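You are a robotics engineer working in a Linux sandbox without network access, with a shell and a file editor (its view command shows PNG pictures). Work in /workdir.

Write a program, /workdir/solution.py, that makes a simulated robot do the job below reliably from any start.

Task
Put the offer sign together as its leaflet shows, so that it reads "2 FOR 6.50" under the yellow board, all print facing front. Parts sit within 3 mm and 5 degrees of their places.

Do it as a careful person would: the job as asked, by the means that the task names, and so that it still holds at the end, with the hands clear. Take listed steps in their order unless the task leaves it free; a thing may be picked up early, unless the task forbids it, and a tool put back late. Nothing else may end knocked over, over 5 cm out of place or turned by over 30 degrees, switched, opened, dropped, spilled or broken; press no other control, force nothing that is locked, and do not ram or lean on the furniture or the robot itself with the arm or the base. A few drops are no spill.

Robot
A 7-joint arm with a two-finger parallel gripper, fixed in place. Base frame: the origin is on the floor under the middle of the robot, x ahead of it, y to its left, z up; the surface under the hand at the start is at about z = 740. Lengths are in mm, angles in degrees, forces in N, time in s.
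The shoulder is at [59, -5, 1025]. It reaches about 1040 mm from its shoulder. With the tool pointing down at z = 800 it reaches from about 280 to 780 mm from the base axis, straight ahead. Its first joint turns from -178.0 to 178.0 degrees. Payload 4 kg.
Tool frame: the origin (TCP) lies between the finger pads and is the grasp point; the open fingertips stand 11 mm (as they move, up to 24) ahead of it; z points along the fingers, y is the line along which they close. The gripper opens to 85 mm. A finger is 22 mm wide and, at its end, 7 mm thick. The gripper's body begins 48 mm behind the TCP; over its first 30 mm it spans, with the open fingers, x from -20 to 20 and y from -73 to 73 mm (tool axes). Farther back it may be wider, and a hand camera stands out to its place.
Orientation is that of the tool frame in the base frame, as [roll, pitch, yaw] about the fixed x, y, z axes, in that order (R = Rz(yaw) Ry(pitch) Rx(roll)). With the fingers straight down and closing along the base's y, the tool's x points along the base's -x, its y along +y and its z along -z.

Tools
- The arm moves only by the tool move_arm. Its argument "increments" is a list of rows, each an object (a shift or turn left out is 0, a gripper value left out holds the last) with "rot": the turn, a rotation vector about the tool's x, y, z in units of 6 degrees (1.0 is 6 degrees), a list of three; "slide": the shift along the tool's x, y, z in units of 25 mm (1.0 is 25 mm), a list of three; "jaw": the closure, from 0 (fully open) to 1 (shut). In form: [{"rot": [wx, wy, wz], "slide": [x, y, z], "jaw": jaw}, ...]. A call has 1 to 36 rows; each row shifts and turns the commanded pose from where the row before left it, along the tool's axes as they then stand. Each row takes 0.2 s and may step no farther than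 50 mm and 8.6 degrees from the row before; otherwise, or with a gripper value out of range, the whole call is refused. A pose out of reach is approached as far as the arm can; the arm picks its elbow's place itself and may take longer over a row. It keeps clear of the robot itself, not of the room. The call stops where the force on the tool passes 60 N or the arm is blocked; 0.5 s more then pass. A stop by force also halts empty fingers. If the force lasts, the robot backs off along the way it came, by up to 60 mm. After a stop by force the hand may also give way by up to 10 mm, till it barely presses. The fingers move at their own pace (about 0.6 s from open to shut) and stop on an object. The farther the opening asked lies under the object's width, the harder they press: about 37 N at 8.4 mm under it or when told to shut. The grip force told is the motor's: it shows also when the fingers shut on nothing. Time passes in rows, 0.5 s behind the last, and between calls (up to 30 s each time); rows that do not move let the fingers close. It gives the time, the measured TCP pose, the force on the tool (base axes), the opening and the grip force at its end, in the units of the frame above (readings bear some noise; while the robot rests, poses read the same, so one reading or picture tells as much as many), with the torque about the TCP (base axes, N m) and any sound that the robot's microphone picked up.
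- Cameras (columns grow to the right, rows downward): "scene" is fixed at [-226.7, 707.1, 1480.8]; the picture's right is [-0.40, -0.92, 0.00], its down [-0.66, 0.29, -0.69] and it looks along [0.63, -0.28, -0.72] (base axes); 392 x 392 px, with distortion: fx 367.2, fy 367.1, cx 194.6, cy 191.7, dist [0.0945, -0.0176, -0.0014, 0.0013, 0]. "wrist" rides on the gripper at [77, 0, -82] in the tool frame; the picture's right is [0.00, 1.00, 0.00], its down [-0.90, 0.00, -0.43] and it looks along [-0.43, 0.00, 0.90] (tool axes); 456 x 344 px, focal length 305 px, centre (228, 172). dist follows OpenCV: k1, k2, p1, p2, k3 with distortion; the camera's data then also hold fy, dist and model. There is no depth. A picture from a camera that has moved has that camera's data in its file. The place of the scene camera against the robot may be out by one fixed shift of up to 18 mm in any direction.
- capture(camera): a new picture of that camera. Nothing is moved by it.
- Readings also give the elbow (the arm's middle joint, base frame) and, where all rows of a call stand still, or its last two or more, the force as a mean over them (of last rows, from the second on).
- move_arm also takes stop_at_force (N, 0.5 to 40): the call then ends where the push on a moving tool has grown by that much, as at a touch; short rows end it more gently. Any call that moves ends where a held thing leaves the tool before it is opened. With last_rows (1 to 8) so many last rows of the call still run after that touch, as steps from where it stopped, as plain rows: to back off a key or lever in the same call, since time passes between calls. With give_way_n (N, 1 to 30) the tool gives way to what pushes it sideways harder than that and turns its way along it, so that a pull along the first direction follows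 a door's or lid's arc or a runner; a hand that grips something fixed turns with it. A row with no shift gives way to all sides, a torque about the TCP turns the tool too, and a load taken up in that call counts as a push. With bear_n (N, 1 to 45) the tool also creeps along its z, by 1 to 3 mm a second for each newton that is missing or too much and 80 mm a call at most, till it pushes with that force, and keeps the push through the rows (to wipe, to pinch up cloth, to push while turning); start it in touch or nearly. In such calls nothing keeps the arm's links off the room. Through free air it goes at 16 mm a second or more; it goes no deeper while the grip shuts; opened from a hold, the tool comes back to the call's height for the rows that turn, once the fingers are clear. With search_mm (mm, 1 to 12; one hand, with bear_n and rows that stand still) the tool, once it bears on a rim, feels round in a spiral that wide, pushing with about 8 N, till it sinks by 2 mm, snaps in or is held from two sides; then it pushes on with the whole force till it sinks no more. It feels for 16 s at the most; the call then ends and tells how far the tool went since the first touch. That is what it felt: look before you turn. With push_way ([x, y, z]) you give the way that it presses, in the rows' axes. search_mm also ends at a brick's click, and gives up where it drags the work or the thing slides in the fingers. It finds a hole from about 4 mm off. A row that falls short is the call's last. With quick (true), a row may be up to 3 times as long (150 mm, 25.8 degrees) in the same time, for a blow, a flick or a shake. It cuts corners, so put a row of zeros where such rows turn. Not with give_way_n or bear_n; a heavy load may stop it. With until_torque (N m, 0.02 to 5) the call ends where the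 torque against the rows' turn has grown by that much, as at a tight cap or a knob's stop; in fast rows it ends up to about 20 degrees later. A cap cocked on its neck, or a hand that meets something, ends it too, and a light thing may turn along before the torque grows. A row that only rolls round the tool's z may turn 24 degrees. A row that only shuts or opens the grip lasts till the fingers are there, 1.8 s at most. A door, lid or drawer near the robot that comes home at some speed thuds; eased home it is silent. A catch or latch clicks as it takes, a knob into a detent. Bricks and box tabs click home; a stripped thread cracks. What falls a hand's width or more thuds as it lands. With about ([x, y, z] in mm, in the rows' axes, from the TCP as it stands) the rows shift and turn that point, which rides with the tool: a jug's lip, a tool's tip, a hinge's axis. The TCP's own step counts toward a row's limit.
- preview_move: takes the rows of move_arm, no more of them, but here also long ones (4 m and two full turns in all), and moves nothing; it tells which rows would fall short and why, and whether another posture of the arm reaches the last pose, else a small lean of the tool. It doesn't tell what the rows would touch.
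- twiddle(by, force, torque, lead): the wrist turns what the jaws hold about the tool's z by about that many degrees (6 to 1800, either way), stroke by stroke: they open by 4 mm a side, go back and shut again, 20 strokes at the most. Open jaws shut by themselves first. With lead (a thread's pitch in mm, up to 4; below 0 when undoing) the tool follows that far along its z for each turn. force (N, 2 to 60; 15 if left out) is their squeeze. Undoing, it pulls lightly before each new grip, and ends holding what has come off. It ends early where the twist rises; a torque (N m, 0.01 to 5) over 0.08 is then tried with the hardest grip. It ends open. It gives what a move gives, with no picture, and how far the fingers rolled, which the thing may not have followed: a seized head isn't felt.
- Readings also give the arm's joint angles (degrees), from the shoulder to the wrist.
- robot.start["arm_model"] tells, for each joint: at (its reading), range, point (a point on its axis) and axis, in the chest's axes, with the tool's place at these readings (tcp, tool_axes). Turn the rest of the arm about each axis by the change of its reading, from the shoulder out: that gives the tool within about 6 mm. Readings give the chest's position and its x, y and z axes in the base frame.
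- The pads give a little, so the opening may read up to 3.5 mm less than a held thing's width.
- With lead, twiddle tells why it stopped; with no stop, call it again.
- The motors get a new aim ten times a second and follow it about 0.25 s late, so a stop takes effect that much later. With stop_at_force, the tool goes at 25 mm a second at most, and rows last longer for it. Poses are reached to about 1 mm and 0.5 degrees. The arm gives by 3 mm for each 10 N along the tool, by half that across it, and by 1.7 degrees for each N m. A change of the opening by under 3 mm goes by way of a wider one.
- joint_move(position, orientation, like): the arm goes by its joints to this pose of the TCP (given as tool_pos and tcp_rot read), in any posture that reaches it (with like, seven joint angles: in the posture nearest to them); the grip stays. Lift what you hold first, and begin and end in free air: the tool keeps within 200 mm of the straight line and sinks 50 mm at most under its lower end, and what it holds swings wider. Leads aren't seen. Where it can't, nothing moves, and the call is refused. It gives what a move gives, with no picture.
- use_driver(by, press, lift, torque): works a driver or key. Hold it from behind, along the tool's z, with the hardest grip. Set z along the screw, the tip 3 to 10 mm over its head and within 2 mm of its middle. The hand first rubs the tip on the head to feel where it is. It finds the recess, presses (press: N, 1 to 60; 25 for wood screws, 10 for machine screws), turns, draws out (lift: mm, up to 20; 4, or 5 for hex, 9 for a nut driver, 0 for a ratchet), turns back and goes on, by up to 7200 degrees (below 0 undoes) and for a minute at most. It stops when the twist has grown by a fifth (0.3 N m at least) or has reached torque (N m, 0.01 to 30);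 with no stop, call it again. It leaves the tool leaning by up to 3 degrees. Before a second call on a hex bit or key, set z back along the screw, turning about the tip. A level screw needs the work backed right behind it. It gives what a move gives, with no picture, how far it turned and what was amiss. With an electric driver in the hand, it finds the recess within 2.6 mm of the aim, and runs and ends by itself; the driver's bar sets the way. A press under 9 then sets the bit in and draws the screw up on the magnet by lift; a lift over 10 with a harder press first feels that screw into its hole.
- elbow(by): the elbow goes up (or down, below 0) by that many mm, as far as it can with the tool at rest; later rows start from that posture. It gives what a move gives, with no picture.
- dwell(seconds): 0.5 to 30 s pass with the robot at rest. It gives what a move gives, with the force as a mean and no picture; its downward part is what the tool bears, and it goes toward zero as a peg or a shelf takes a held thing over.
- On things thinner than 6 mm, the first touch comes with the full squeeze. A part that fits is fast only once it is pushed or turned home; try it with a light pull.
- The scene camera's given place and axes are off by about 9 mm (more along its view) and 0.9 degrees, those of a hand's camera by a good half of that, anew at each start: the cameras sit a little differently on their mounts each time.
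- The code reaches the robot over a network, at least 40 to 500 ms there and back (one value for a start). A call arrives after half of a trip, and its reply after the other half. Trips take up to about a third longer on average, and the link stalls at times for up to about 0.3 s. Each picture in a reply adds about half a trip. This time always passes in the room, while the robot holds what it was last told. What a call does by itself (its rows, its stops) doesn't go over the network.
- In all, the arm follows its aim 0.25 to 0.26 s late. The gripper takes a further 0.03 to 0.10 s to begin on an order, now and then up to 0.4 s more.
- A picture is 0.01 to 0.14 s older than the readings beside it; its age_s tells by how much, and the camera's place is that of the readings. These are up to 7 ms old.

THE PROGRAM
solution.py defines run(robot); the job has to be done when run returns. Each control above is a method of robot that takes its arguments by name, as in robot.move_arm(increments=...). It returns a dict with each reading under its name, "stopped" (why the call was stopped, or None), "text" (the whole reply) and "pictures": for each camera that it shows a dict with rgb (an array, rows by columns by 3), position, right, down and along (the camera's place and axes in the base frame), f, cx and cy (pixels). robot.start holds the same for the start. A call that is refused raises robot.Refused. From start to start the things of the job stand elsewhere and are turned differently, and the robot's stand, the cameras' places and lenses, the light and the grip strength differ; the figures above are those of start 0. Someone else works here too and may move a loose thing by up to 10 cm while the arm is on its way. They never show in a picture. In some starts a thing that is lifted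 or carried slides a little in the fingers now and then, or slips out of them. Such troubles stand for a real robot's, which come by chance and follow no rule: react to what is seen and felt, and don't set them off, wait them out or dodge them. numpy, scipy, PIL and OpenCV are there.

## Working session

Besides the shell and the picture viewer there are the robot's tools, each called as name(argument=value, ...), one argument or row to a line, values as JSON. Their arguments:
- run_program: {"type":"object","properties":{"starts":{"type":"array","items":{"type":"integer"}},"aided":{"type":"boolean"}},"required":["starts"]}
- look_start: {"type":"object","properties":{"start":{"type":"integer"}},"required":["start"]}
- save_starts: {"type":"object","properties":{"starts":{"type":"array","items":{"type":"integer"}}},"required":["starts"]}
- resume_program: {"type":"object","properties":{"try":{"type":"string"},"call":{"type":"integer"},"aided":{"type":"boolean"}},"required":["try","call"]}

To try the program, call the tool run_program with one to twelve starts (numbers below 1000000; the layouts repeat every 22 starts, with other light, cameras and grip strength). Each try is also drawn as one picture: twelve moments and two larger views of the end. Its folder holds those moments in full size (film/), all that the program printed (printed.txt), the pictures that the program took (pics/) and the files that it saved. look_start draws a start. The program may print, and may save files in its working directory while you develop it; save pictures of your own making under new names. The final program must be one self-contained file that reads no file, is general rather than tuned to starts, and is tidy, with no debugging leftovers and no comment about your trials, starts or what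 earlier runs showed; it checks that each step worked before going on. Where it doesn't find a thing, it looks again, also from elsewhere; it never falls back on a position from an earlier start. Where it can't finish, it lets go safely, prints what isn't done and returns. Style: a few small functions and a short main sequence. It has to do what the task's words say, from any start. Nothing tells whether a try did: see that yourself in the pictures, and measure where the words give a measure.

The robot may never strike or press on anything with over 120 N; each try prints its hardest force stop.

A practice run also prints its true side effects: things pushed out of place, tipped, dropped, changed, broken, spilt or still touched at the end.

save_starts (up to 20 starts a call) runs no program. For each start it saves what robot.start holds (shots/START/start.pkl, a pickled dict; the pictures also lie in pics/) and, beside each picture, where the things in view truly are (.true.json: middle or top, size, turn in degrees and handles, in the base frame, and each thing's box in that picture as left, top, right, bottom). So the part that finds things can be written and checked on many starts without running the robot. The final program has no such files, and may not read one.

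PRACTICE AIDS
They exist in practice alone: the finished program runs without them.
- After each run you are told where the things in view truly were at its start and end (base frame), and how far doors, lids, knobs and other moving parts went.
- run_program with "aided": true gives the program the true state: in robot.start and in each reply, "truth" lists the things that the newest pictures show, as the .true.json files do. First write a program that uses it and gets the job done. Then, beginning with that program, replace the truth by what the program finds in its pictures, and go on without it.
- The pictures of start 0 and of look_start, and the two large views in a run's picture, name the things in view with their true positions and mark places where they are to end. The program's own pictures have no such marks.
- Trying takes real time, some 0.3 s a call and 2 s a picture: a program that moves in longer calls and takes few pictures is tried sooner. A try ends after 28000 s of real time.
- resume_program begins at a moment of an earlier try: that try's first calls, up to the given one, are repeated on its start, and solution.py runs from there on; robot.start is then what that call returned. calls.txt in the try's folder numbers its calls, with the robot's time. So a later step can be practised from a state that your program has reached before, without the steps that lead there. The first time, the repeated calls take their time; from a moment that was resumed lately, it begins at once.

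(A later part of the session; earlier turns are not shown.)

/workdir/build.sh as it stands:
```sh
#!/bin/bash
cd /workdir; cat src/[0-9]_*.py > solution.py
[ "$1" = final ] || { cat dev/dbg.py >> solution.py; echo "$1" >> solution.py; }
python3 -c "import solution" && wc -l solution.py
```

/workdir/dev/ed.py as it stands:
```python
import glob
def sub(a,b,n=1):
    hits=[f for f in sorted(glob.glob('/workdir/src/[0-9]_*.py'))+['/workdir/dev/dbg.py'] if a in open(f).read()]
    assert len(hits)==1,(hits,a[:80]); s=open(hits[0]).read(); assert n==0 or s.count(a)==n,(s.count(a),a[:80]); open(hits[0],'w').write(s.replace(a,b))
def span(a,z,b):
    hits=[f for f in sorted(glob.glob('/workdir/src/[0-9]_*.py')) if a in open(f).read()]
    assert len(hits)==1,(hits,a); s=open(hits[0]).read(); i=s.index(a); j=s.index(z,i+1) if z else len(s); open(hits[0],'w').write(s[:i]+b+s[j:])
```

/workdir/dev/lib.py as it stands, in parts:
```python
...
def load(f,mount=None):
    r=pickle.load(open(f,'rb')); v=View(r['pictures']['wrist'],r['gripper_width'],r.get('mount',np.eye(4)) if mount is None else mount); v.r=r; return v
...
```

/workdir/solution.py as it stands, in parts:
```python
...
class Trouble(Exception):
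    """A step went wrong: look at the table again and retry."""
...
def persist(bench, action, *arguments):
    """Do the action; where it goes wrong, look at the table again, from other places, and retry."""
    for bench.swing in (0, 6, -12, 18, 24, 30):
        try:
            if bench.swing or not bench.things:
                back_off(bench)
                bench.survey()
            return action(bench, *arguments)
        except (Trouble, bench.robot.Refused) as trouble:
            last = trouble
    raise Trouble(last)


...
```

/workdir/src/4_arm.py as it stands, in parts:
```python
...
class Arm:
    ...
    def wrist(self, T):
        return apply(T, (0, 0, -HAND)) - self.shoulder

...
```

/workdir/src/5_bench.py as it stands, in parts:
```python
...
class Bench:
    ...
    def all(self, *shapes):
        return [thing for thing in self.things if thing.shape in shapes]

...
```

run_program(
  starts=[334,330,352,354,357],
)

```text
start 334: the program ran to its end; ended at 876 s after 324 calls; force stops 0; side effects: none; picture: runs/032_start334/film.png
truly, at the start (base frame, mm): sign foot middle [310.0, 491.0, 771.0], turned -59.0 degrees; figure two block middle [252.0, 347.0, 765.0], turned -96.0 degrees; word block middle [209.0, 424.0, 765.0], turned -125.0 degrees; figure six block middle [625.0, 497.0, 765.0], turned -46.0 degrees; figure five block middle [132.0, 615.0, 765.0], turned 126.0 degrees; figure zero block middle [197.0, 806.0, 765.0], turned 159.0 degrees; end piece middle [178.0, 704.0, 765.0], turned 109.0 degrees; grooved post middle [533.0, 401.0, 798.0], turned -104.0 degrees; grooved post middle [583.0, 389.0, 798.0], turned -104.0 degrees; offer board middle [404.0, 600.0, 785.0], turned -54.0 degrees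; figure three block middle [483.0, 352.0, 765.0], turned -40.0 degrees; pen carton middle [559.0, 170.0, 749.0], turned 44.0 degrees; post holder middle [558.0, 395.0, 755.0], turned -14.0 degrees; index tab carton middle [672.0, 276.0, 749.0], turned 49.0 degrees
truly, at the end (base frame, mm): sign foot middle [310.0, 491.0, 771.0], turned -59.0 degrees; figure two block middle [264.0, 566.0, 777.0], turned -58.0 degrees; word block middle [288.0, 526.0, 777.0], turned -59.0 degrees; figure six block middle [315.0, 483.0, 777.0], turned -59.0 degrees; figure five block middle [335.0, 449.0, 777.0], turned -58.0 degrees; figure zero block middle [353.0, 420.0, 777.0], turned -58.0 degrees; end piece middle [370.0, 394.0, 777.0], turned -59.0 degrees; grooved post middle [248.0, 592.0, 824.0], turned -59.0 degrees; grooved post middle [372.0, 390.0, 824.0], turned 122.0 degrees; offer board middle [310.0, 491.0, 853.0], turned -59.0 degrees; card holder middle [406.0, 601.0, 751.0], turned -54.0 degrees; figure eight block middle [158.0, 500.0, 765.0], turned -50.0 degrees
truly, parts that move: brown mailer left front ear turns from 90 (shut) to 0 (open) degrees: -0 at the start, -0 to -0 on the way, -0 at the end; brown mailer left outer wall turns from 90 (shut) to 0 (open) degrees: -0 at the start, -0 to -0 on the way, -0 at the end; brown mailer left wall top turns from 90 (shut) to 0 (open) degrees: 0 at the start, 0 to 0 on the way, 0 at the end; brown mailer front wall turns from 90 (shut) to 0 (open) degrees: 0 at the start, 0 to 0 on the way, 0 at the end; brown mailer left inner wall turns from 90 (shut) to 0 (open) degrees: 0 at the start, 0 to 0 on the way, 0 at the end; brown mailer left back ear turns from 90 (shut) to 0 (open) degrees: 0 at the start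, 0 to 0 on the way, 0 at the end

start 330: the program ran to its end; ended at 982 s after 360 calls; force stops 0; side effects: none; picture: runs/032_start330/film.png
truly, at the start (base frame, mm): sign foot middle [332.0, 477.0, 771.0], turned -47.0 degrees; figure two block middle [219.0, 327.0, 765.0], turned -30.0 degrees; word block middle [214.0, 633.0, 765.0], turned 27.0 degrees; figure six block middle [576.0, 226.0, 765.0], turned -29.0 degrees; figure five block middle [445.0, 593.0, 765.0], turned 152.0 degrees; figure zero block middle [317.0, 328.0, 765.0], turned -178.0 degrees; end piece middle [99.0, 563.0, 765.0], turned -49.0 degrees; grooved post middle [556.0, 491.0, 798.0], turned -136.0 degrees; grooved post middle [592.0, 454.0, 798.0], turned -136.0 degrees; offer board middle [432.0, 512.0, 785.0], turned -44.0 degrees; figure eight block middle [158.0, 430.0, 765.0], turned -50.0 degrees; card holder middle [432.0, 511.0, 751.0], turned -44.0 degrees; figure three block middle [483.0, 281.0, 765.0], turned -40.0 degrees
truly, at the end (base frame, mm): sign foot middle [332.0, 477.0, 771.0], turned -47.0 degrees; figure two block middle [273.0, 541.0, 777.0], turned -47.0 degrees; word block middle [304.0, 507.0, 777.0], turned -47.0 degrees; figure six block middle [339.0, 469.0, 777.0], turned -47.0 degrees; figure five block middle [366.0, 440.0, 777.0], turned -47.0 degrees; figure zero block middle [389.0, 415.0, 777.0], turned -47.0 degrees; end piece middle [411.0, 392.0, 777.0], turned -47.0 degrees; grooved post middle [251.0, 564.0, 824.0], turned -47.0 degrees; grooved post middle [413.0, 389.0, 824.0], turned 133.0 degrees; offer board middle [332.0, 476.0, 853.0], turned -47.0 degrees; card holder middle [431.0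, 510.0, 751.0], turned -44.0 degrees; sign leaflet middle [530.0, 745.0, 873.0], turned -48.0 degrees; figure eight block middle [158.0, 430.0, 765.0], turned -50.0 degrees
truly, parts that move: brown mailer left outer wall turns from 90 (shut) to 0 (open) degrees: -0 at the start, -0 to -0 on the way, -0 at the end; brown mailer left front ear turns from 90 (shut) to 0 (open) degrees: -0 at the start, -0 to -0 on the way, -0 at the end; brown mailer left inner wall turns from 90 (shut) to 0 (open) degrees: 0 at the start, 0 to 0 on the way, 0 at the end; brown mailer left back ear turns from 90 (shut) to 0 (open) degrees: 0 at the start, 0 to 0 on the way, 0 at the end; brown mailer front wall turns from 90 (shut) to 0 (open) degrees: 0 at the start, 0 to 0 on the way, 0 at the end; brown mailer left wall top turns from 90 (shut) to 0 (open) degrees: 0 at the start, 0 to 0 on the way, 0 at the end

start 352: the program ran to its end; ended at 826 s after 305 calls; force stops 0; side effects: none; picture: runs/032_start352/film.png
truly, at the start (base frame, mm): sign foot middle [332.0, 477.0, 771.0], turned -47.0 degrees; figure two block middle [219.0, 327.0, 765.0], turned -30.0 degrees; word block middle [214.0, 633.0, 765.0], turned 27.0 degrees; figure six block middle [576.0, 226.0, 765.0], turned -29.0 degrees; figure five block middle [445.0, 593.0, 765.0], turned 152.0 degrees; figure zero block middle [317.0, 328.0, 765.0], turned -178.0 degrees; end piece middle [99.0, 563.0, 765.0], turned -49.0 degrees; grooved post middle [556.0, 491.0, 798.0], turned -136.0 degrees; grooved post middle [592.0, 454.0, 798.0], turned -136.0 degrees; offer board middle [432.0, 512.0, 785.0], turned -44.0 degrees; figure eight block middle [158.0, 430.0, 765.0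], turned -50.0 degrees
truly, at the end (base frame, mm): sign foot middle [332.0, 477.0, 771.0], turned -47.0 degrees; figure two block middle [272.0, 542.0, 777.0], turned -47.0 degrees; word block middle [303.0, 508.0, 777.0], turned -47.0 degrees; figure six block middle [338.0, 470.0, 777.0], turned -47.0 degrees; figure five block middle [365.0, 442.0, 777.0], turned -47.0 degrees; figure zero block middle [388.0, 416.0, 777.0], turned -48.0 degrees; end piece middle [409.0, 393.0, 777.0], turned -47.0 degrees; grooved post middle [251.0, 564.0, 824.0], turned -47.0 degrees; grooved post middle [412.0, 390.0, 824.0], turned 133.0 degrees; offer board middle [332.0, 477.0, 853.0], turned -47.0 degrees; card holder middle [433.0, 512.0, 751.0], turned -44.0 degrees; sign leaflet middle [530.0, 745.0, 873.0], turned -48.0 degrees; figure eight block middle [158.0, 430.0, 765.0], turned -50.0 degrees
truly, parts that move: brown mailer left inner wall turns from 90 (shut) to 0 (open) degrees: 0 at the start, 0 to 0 on the way, 0 at the end; brown mailer left wall top turns from 90 (shut) to 0 (open) degrees: 0 at the start, 0 to 0 on the way, 0 at the end; brown mailer left back ear turns from 90 (shut) to 0 (open) degrees: 0 at the start, 0 to 0 on the way, 0 at the end; brown mailer left outer wall turns from 90 (shut) to 0 (open) degrees: -0 at the start, -0 to -0 on the way, -0 at the end

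start 354: the program ran to its end; ended at 974 s after 379 calls; force stops 0; side effects: none; picture: runs/032_start354/film.png
truly, at the start (base frame, mm): sign foot middle [249.0, 487.0, 771.0], turned 119.0 degrees; figure two block middle [386.0, 269.0, 765.0], turned 19.0 degrees; word block middle [134.0, 645.0, 765.0], turned 171.0 degrees; figure six block middle [578.0, 360.0, 765.0], turned 79.0 degrees; figure five block middle [78.0, 585.0, 765.0], turned 94.0 degrees; figure zero block middle [-15.0, 565.0, 765.0], turned 130.0 degrees; end piece middle [153.0, 720.0, 765.0], turned -10.0 degrees; grooved post middle [478.0, 454.0, 798.0], turned -150.0 degrees; grooved post middle [504.0, 409.0, 798.0], turned -150.0 degrees; offer board middle [348.0, 610.0, 785.0], turned -39.0 degrees; figure eight block middle [122.0, 465.0, 765.0], turned -50.0 degrees; card holder middle [348.0, 610.0, 751.0], turned -39.0 degrees; figure three block middle [447.0, 316.0, 765.0], turned -40.0 degrees; post holder middle [491.0, 431.0, 755.0], turned -60.0 degrees
truly, at the end (base frame, mm): sign foot middle [249.0, 487.0, 771.0], turned 119.0 degrees; figure two block middle [292.0, 410.0, 777.0], turned 119.0 degrees; word block middle [270.0, 450.0, 777.0], turned 119.0 degrees; figure six block middle [245.0, 495.0, 777.0], turned 119.0 degrees; figure five block middle [226.0, 529.0, 777.0], turned 119.0 degrees; figure zero block middle [209.0, 560.0, 777.0], turned 118.0 degrees; end piece middle [194.0, 587.0, 777.0], turned 119.0 degrees; grooved post middle [307.0, 383.0, 824.0], turned 119.0 degrees; grooved post middle [192.0, 591.0, 824.0], turned -61.0 degrees; offer board middle [250.0, 488.0, 853.0], turned 119.0 degrees;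 card holder middle [348.0, 610.0, 751.0], turned -40.0 degrees; sign leaflet middle [511.0, 680.0, 873.0], turned -46.0 degrees; figure eight block middle [122.0, 465.0, 765.0], turned -50.0 degrees
truly, parts that move: brown mailer left inner wall turns from 90 (shut) to 0 (open) degrees: 0 at the start, 0 to 0 on the way, 0 at the end; brown mailer left wall top turns from 90 (shut) to 0 (open) degrees: 0 at the start, 0 to 0 on the way, 0 at the end; brown mailer left back ear turns from 90 (shut) to 0 (open) degrees: 0 at the start, 0 to 0 on the way, 0 at the end

start 357: the program ran to its end; ended at 985 s after 365 calls; force stops 0; side effects: none; picture: runs/032_start357/film.png
truly, at the start (base frame, mm): sign foot middle [234.0, 532.0, 771.0], turned -29.0 degrees; figure two block middle [402.0, 420.0, 765.0], turned -77.0 degrees; word block middle [518.0, 294.0, 765.0], turned -131.0 degrees; figure six block middle [479.0, 204.0, 765.0], turned 119.0 degrees; figure five block middle [246.0, 355.0, 765.0], turned 58.0 degrees; figure zero block middle [239.0, 727.0, 765.0], turned -150.0 degrees; end piece middle [180.0, 433.0, 765.0], turned -81.0 degrees; grooved post middle [496.0, 458.0, 798.0], turned -117.0 degrees; grooved post middle [543.0, 435.0, 798.0], turned -117.0 degrees; offer board middle [375.0, 572.0, 785.0], turned -41.0 degrees; figure eight block middle [122.0, 465.0, 765.0], turned -50.0 degrees; figure three block middle [447.0, 316.0, 765.0], turned -40.0 degrees; card holder middle [375.0, 572.0, 751.0], turned -41.0 degrees; post holder middle [519.0, 447.0, 755.0], turned -27.0 degrees; pen carton middle [523.0, 134.0, 749.0], turned 44.0 degrees
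truly, at the end (base frame, mm): sign foot middle [234.0, 532.0, 771.0], turned -29.0 degrees; figure two block middle [156.0, 575.0, 777.0], turned -29.0 degrees; word block middle [197.0, 552.0, 777.0], turned -29.0 degrees; figure six block middle [242.0, 528.0, 777.0], turned -28.0 degrees; figure five block middle [277.0, 509.0, 777.0], turned -29.0 degrees; figure zero block middle [307.0, 492.0, 777.0], turned -29.0 degrees; end piece middle [334.0, 477.0, 777.0], turned -29.0 degrees; grooved post middle [130.0, 589.0, 824.0], turned -29.0 degrees; grooved post middle [338.0, 475.0, 824.0], turned 151.0 degrees; offer board middle [233.0, 532.0, 853.0], turned -29.0 degrees; card holder middle [374.0, 571.0, 751.0], turned -41.0 degrees; figure eight block middle [122.0, 465.0, 765.0], turned -50.0 degrees; sign leaflet middle [481.0, 764.0, 873.0], turned -33.0 degrees
truly, parts that move: brown mailer front wall turns from 90 (shut) to 0 (open) degrees: 0 at the start, 0 to 0 on the way, 0 at the end; brown mailer left front ear turns from 90 (shut) to 0 (open) degrees: -0 at the start, -0 to -0 on the way, -0 at the end; brown mailer left outer wall turns from 90 (shut) to 0 (open) degrees: -0 at the start, -0 to -0 on the way, -0 at the end; brown mailer left wall top turns from 90 (shut) to 0 (open) degrees: 0 at the start, 0 to 0 on the way, 0 at the end; brown mailer left inner wall turns from 90 (shut) to 0 (open) degrees: 0 at the start, 0 to 0 on the way, 0 at the end; brown mailer left back ear turns from 90 (shut) to 0 (open) degrees: 0 at the start, 0 to 0 on the way, 0 at the end
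```

```bash
cd /workdir && for s in 334 330 352 354 357; do echo "== $s"; grep -E "DROPS|INJECTED|TROUBLE|SEAT|CHECK" runs/032_start$s/log.txt | grep -v "post\|board" | cut -c1-110 | head -24; done; sed -n '/STEP FOR/,/DONE FOR/p' runs/032_start334/log.txt | cut -c1-190 | tail -22
```

```text
== 334
DROPS []
  SEAT [ 0.5 -0.   0.8] [-0.  -0.  -0.3]
  CHECK 2 0.82 [ 0.4 -0.3  0.6] [ 0.   0.  -0.2]
  SEAT [-0.4  0.2  0.3] [0.  0.  0.4]
  CHECK FOR 0.80 [-0.2 -0.   0.9] [ 0.  -0.   0.5]
  SEAT [107.8 101.6 -11.2] [-0.3  0.2 -1.4]
  SEAT [1.3 0.4 0.6] [-0.1  0.2 -0.2]
  CHECK 6. 0.75 [0.2 0.2 1.1] [ 0.2 -0.  -0. ]
  SEAT [-0.4  0.1  0.8] [-0.1 -0.2  0.1]
  CHECK 5 0.75 [-0.5  0.4  0.8] [ 0.5 -0.   0.1]
  SEAT [-274.5  -23.   -13.5] [ -0.1  -0.1 -61.6]
  SEAT [ 1.2 -0.7  1.2] [-0.2 -0.2 -0. ]
  CHECK 0 0.74 [ 0.4 -0.6  0.7] [0.2 0.  0. ]
  SEAT [-332.9  -47.6  -11.8] [ -0.2  -0.2 178.5]
  SEAT [ 0.1 -0.   0.5] [-0.  -0.1  0.1]
  CHECK end piece 0.68 [0.6 0.1 0.7] [-0.2  0.   0.2]
  SEAT [-0.  -0.2 -0.3] [0.1 0.1 0. ]
  SEAT [ 0.5 -0.7  0.3] [ 0.1 -0.1  0.1]
  SEAT [-0.6 -0.2  0.1] [ 0.1  0.  -0.3]
== 330
DROPS []
  SEAT [  99.8 -110.4  -11.4] [-0.   0.  17.1]
  SEAT [0.4 0.  0.9] [ 0.1 -0.3  0. ]
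  CHECK 2 0.83 [-0.1  0.1 -0.1] [ 0.6 -0.1  0. ]
  SEAT [-0.1 -0.3  1.1] [ 0.  -0.2 -0. ]
  CHECK FOR 0.81 [-0.1 -0.1  0.3] [ 1.3 -0.3  0.1]
  SEAT [ 0.1 -0.1  0.1] [ 0.1  0.3 -0. ]
  CHECK 6. 0.80 [-0.3 -0.3  0.3] [ 0.9 -0.2  0.3]
  SEAT [ 1.1 -0.  -0.2] [0.  0.1 0.1]
  CHECK 5 0.72 [-0.  -0.3  0.9] [ 1.  -0.2  0.1]
  SEAT [ 0.9 -0.1  0.1] [ 0.3  0.2 -0.4]
  CHECK 0 0.76 [ 0.4 -0.4  0.3] [ 0.3 -0.1  0. ]
  SEAT [0.1 0.4 0.6] [ 0.2 -0.3  0. ]
  CHECK end piece 0.70 [ 0.4  0.2 -0. ] [-0.3  0.2 -0.1]
  SEAT [ 0.1 -0.2  0.5] [0.  0.2 0.4]
  SEAT [-1.  -0.2 -0.7] [-0.2  0.   0.3]
  SEAT [ 0.7 -0.4  0. ] [ 0.1  0.  -0.1]
== 352
DROPS []
  SEAT [  93.3 -109.3  -10.6] [ 0.1 -0.  17.5]
  SEAT [0.6 0.2 1.8] [0. 0. 0.]
  CHECK 2 0.75 [-0.  -0.3  1. ] [-0.3  0.2  0.2]
  SEAT [ 0.9 -0.3  1.6] [0.1 0.2 0. ]
  CHECK FOR 0.70 [ 0.6 -0.6  0.8] [0.  0.2 0.1]
  SEAT [-0.9  0.   0.5] [ 0.  -0.  -0.1]
  CHECK 6. 0.61 [-0.6 -0.   1.4] [0.4 0.2 0.1]
  SEAT [0.6 0.7 0.8] [-0.   0.2 -0.1]
  CHECK 5 0.64 [-0.6  0.2  1.1] [0.1 0.2 0.4]
  SEAT [ 1.7 -0.2  0.6] [-0.  -0.3 -0. ]
  CHECK 0 0.66 [ 0.4 -0.3  0.4] [-0.2  0.2 -0.1]
  SEAT [-0.6  0.5 -0.2] [-0.   0.1 -0.3]
  CHECK end piece 0.69 [ 0.2  0.1 -0.4] [-0.1 -0.3 -0.4]
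  SEAT [-0.3  0.2  0.4] [-0.1 -0.  -0.1]
  SEAT [ 1.1 -0.5  0.2] [-0.   0.1 -0. ]
  SEAT [-0.8 -0.3 -0. ] [-0.3  0.   0. ]
== 354
DROPS ['out:FOR', 'out:end piece']
  SEAT [-0.3 -0.1  1. ] [0.  0.1 0.3]
  CHECK 2 0.76 [ 0.  -0.1  0.3] [-0.1 -0.2  0.2]
INJECTED outside
  SEAT [8.  0.3 1.2] [-0.   0.2  0. ]
  CHECK FOR 0.71 [8.4 0.4 0.5] [-0.4 -0.  -0.2]
  SEAT [ 0.2 -0.6  1. ] [0.  0.1 0.1]
  CHECK FOR 0.79 [ 0.8 -0.3 -0. ] [ 0.  -0.  -0.1]
  SEAT [-0.5 -0.4  1.5] [ 0.1 -0.  -0.1]
  CHECK 6. 0.68 [ 0.9 -0.4  0.2] [ 0.4  0.  -0.2]
  SEAT [ 85.6  95.6 -11. ] [0.1 0.1 0.9]
  SEAT [-0.3 -0.5  0.9] [ 0.3  0.  -0. ]
  CHECK 5 0.74 [-0.1 -0.5  0.3] [ 0.1 -0.1 -0.2]
  SEAT [-0.1  0.   1. ] [ 0.  -0.1 -0. ]
  CHECK 0 0.71 [ 0.5 -0.5  0.3] [ 0.1 -0.  -0.2]
  SEAT [ 49.8  74.1 -12. ] [  -0.1    0.2 -118.9]
INJECTED outside
  SEAT [7.6 0.8 5.2] [-0.1  0.5  0.4]
  CHECK end piece 0.67 [6.5 0.4 4.8] [ 0.2 -2.5  0.8]
  SEAT [-1.  -0.   0.8] [-0.1  0.4  0.1]
  CHECK end piece 0.66 [ 0.8 -0.1  0.1] [ 0.4 -0.1  0.6]
  SEAT [-0.   0.1  0.2] [0.1 0.1 0.3]
  SEAT [-0.1  1.2 -1.6] [0.2 0.2 0.1]
  SEAT [ 0.6 -0.5 -0. ] [-0.2 -0.   0.2]
== 357
DROPS ['out:2', 'out:0']
INJECTED outside
  SEAT [ 0.  -0.2  1. ] [ 0.  -0.2 -0.4]
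  CHECK 2 0.78 [ 0.  -0.5  0.4] [-0.8  0.1 -0.1]
  SEAT [ 0.  -0.4  0.9] [-0.3 -0.  -0. ]
  CHECK FOR 0.72 [-0.1 -1.   0.7] [-1.   0.2  0.2]
  SEAT [-0.4  0.   0.4] [ 0.  -0.1 -0.2]
  CHECK 6. 0.68 [-0.6 -0.2  0. ] [ 0.5 -0.2  0.2]
  SEAT [  42.6 -105.6  -12. ] [-0.2  0.  58.9]
  SEAT [ 1.2 -0.   0.7] [-0. -0. -0.]
  CHECK 5 0.73 [ 0.4 -0.2 -0.1] [ 0.5 -0.1  0.2]
  SEAT [-138.5   89.   -12.1] [  -0.2   -0.1 -121.3]
INJECTED outside
  SEAT [11.   0.6  0.3] [0.1 0.  0.1]
  CHECK 0 0.72 [11.1 -0.1  0.7] [-0.1  0.   0.2]
  SEAT [-0.5  0.2  1.3] [-0.1 -0.1 -0. ]
  CHECK 0 0.70 [-0.8  0.1  0.4] [ 0.2  0.  -0. ]
  SEAT [ 1.2  0.3 -0.3] [ 0.   0.2 -0.1]
  CHECK end piece 0.65 [1.2 0.  0.4] [-0.3 -0.2 -0.3]
  SEAT [-0.5  0.4 -0.4] [-0.2 -0.1  0. ]
  SEAT [-0.1 -0.9 -0.8] [-0.1  0.1  0.1]
  SEAT [-0.6 -0.3 -0.1] [-0.4  0.   0.1]
  PLAN FOR [208.4 420.9 740. ] [  -0.    -0.  -124.7] w22 c1.0 -> insert joint 0
  elbow [70. 34. -6. 98.  0. 46. 50.] 
  [pic 34 call 89 t=244] q [ 80.  34.  15. 104. -12.  45.  -4.]
    track FOR 0.78 [ 0.2 -0.9  0. ] [0. 0. 0.]
  move True {'stop_at_force': 4} err [-0.8  0.9  0.1] [ 0.1 -0.2  0.1] F [0.4, 0.3, 0.7] Tq [0.03, 0.0, 0.0] w 39.4  call 90
  move True {'stop_at_force': 15} err [0.1 0.3 0.2] [ 0. -0.  0.] F [-0.5, 0.3, -0.5] Tq [-0.02, -0.04, 0.03] w 21.8  call 92
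  PICKED FOR grasp [-0.  -0.  43.8] [  0. 180.   0.] skew [0. 0. 0.] [ 0.  0. -0.] w 21.8 19.9
  [pic 35 call 94 t=256] q [66. 44. -1. 74.  1. 61. 54.]
    track FOR 0.69 [0.1 0.8 0.4] [ 0.1  0.1 -0.2]
    track foot 0.76 [0.1 0.1 0. ] [ 0.  0. -0.]
    track block34 0.72 [ 0.3 -0.2  0. ] [ 0.  0. -0.]
    shift [ 0.32 -0.17  0.  ] slack 0.4
  move True {'step': 3, 'stop_at_force': 4} err [0.2 0.1 0.6] [-0.1 -0.1  0.1] F [-1.1, 0.1, -0.5] Tq [-0.01, -0.02, -0.02] w 21.8  call 96
  move True {'step': 1.2, 'stop_at_force': 4} err [ 0.2  0.5 -0.1] [-0.1 -0.1  0.1] F [-0.7, -0.5, 0.7] Tq [0.04, 0.01, 0.02] w 21.8  call 97
  move True {'step': 4, 'stop_at_force': 10} err [-1.2  0.6  0.1] [-0.1  0.   0.1] F [-0.2, -0.5, 0.0] Tq [0.0, 0.02, -0.02] w 21.8  call 98
  move False {'step': 1.2, 'stop_at_force': 8} err [ 0.3  0.1 -6.3] [-0.   0.  -0.4] F [-0.5, -0.7, 0.2] Tq [0.03, 0.01, -0.04] w 21.8 stopped in row 13: touch call 99
  SEAT [-0.4  0.2  0.3] [0.  0.  0.4]
  [pic 36 call 104 t=280] q [ 54.  45. -27.  78.  17.  65. 129.]
  [pic 37 call 107 t=290] q [  89.   51.   43.   64.  -26.   79. -110.]
    track foot 0.87 [-0.7 -0.1  0. ] [0.  0.  0.1]
  CHECK FOR 0.80 [-0.2 -0.   0.9] [ 0.  -0.   0.5]
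DONE FOR
```

```bash
cd /workdir && cat > dev/surveys.py <<'E'
import json,glob,sys
for R in sorted(sum([glob.glob('/workdir/runs/'+a) for a in sys.argv[1:]],[])):
    fs=sorted(glob.glob(R+'/pics/*wrist.json'))[1:]; z=[json.load(open(f))['position'][2]>1170 for f in fs]
    print(R[-12:],[(fs[i-1][-14:-11],fs[i][-14:-11]) for i in range(1,len(z)-5) if all(z[i:i+6]) and not z[i-1]][1:])
E
python3 dev/surveys.py '030_*' '031_*'
```

```text
030_start341 []
030_start342 []
030_start343 []
030_start344 []
030_start345 [('227', '238')]
030_start346 []
030_start347 []
030_start348 []
030_start349 []
030_start350 []
030_start351 []
031_start330 [('093', '103'), ('146', '152'), ('207', '218'), ('257', '266')]
031_start331 []
031_start332 []
031_start333 []
031_start334 [('243', '250'), ('352', '359'), ('459', '467'), ('566', '573'), ('673', '681')]
031_start335 []
031_start336 []
031_start337 []
031_start338 []
031_start339 []
031_start340 []
```

View /workdir/runs/031_start330/film.png

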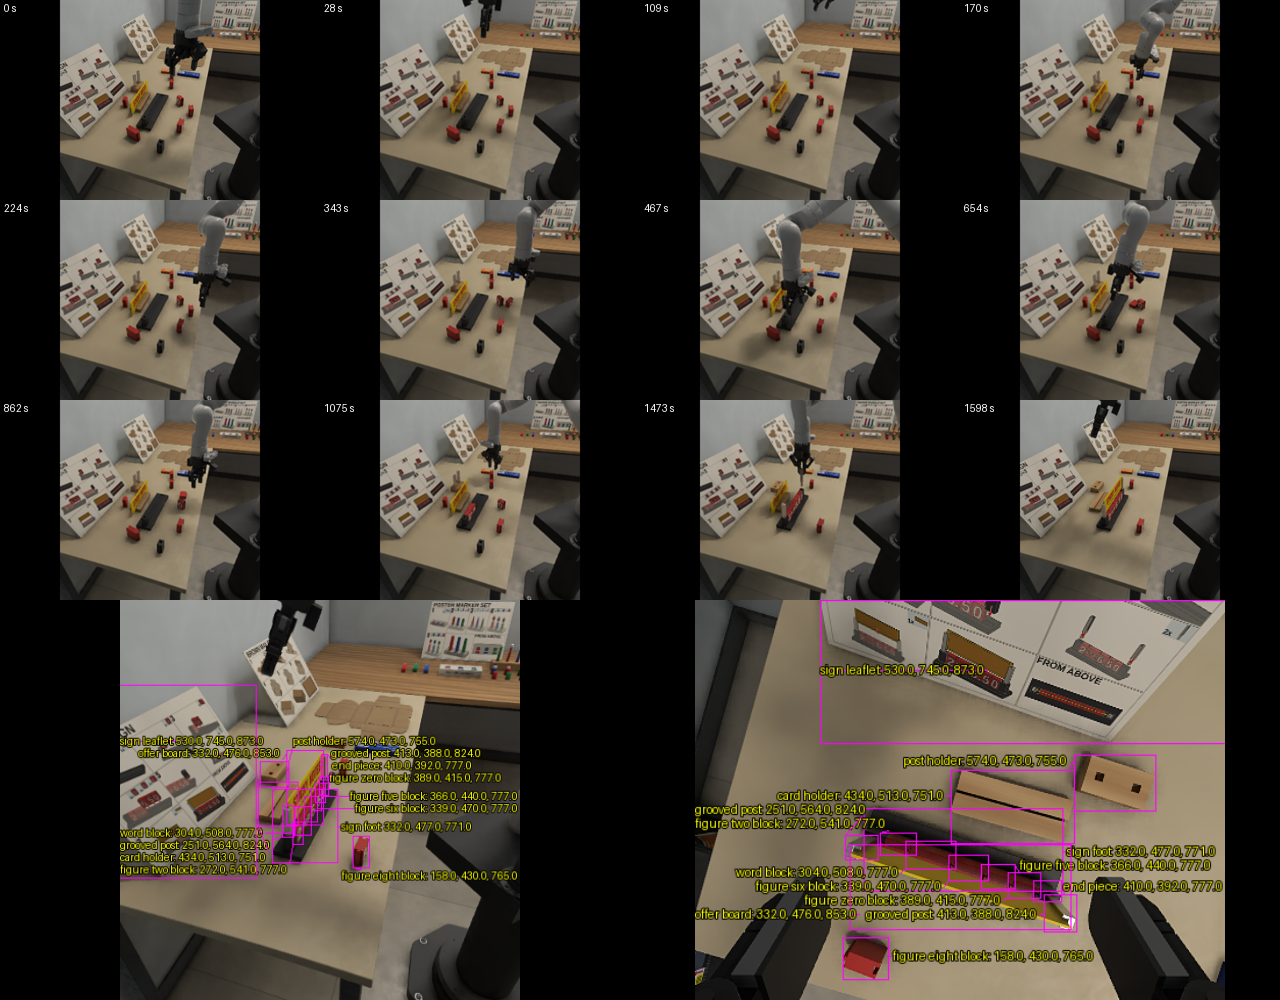

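```bash
cd /workdir && python3 - <<'E'
exec(open('dev/ed.py').read())
sub('''            last = trouble
    raise Trouble(last)
''','''            print(f"Setback: {trouble}.")
            last = trouble
    raise Trouble(last)
''')
E
./build.sh final && cp -r src bak/src_033 && cp solution.py bak/final_033.py; grep -n "development\|pickle\|open(\|truth\|_p(" solution.py; grep -n "print(" solution.py; awk 'length>120' solution.py | wc -l
```

```text
1422 solution.py
1396:            print(f"Setback: {trouble}.")
1418:        print(f"Not in place: {undone}. Reason: {trouble}.")
1422:        print(f"The hand is not clear: {trouble}.")
0
```

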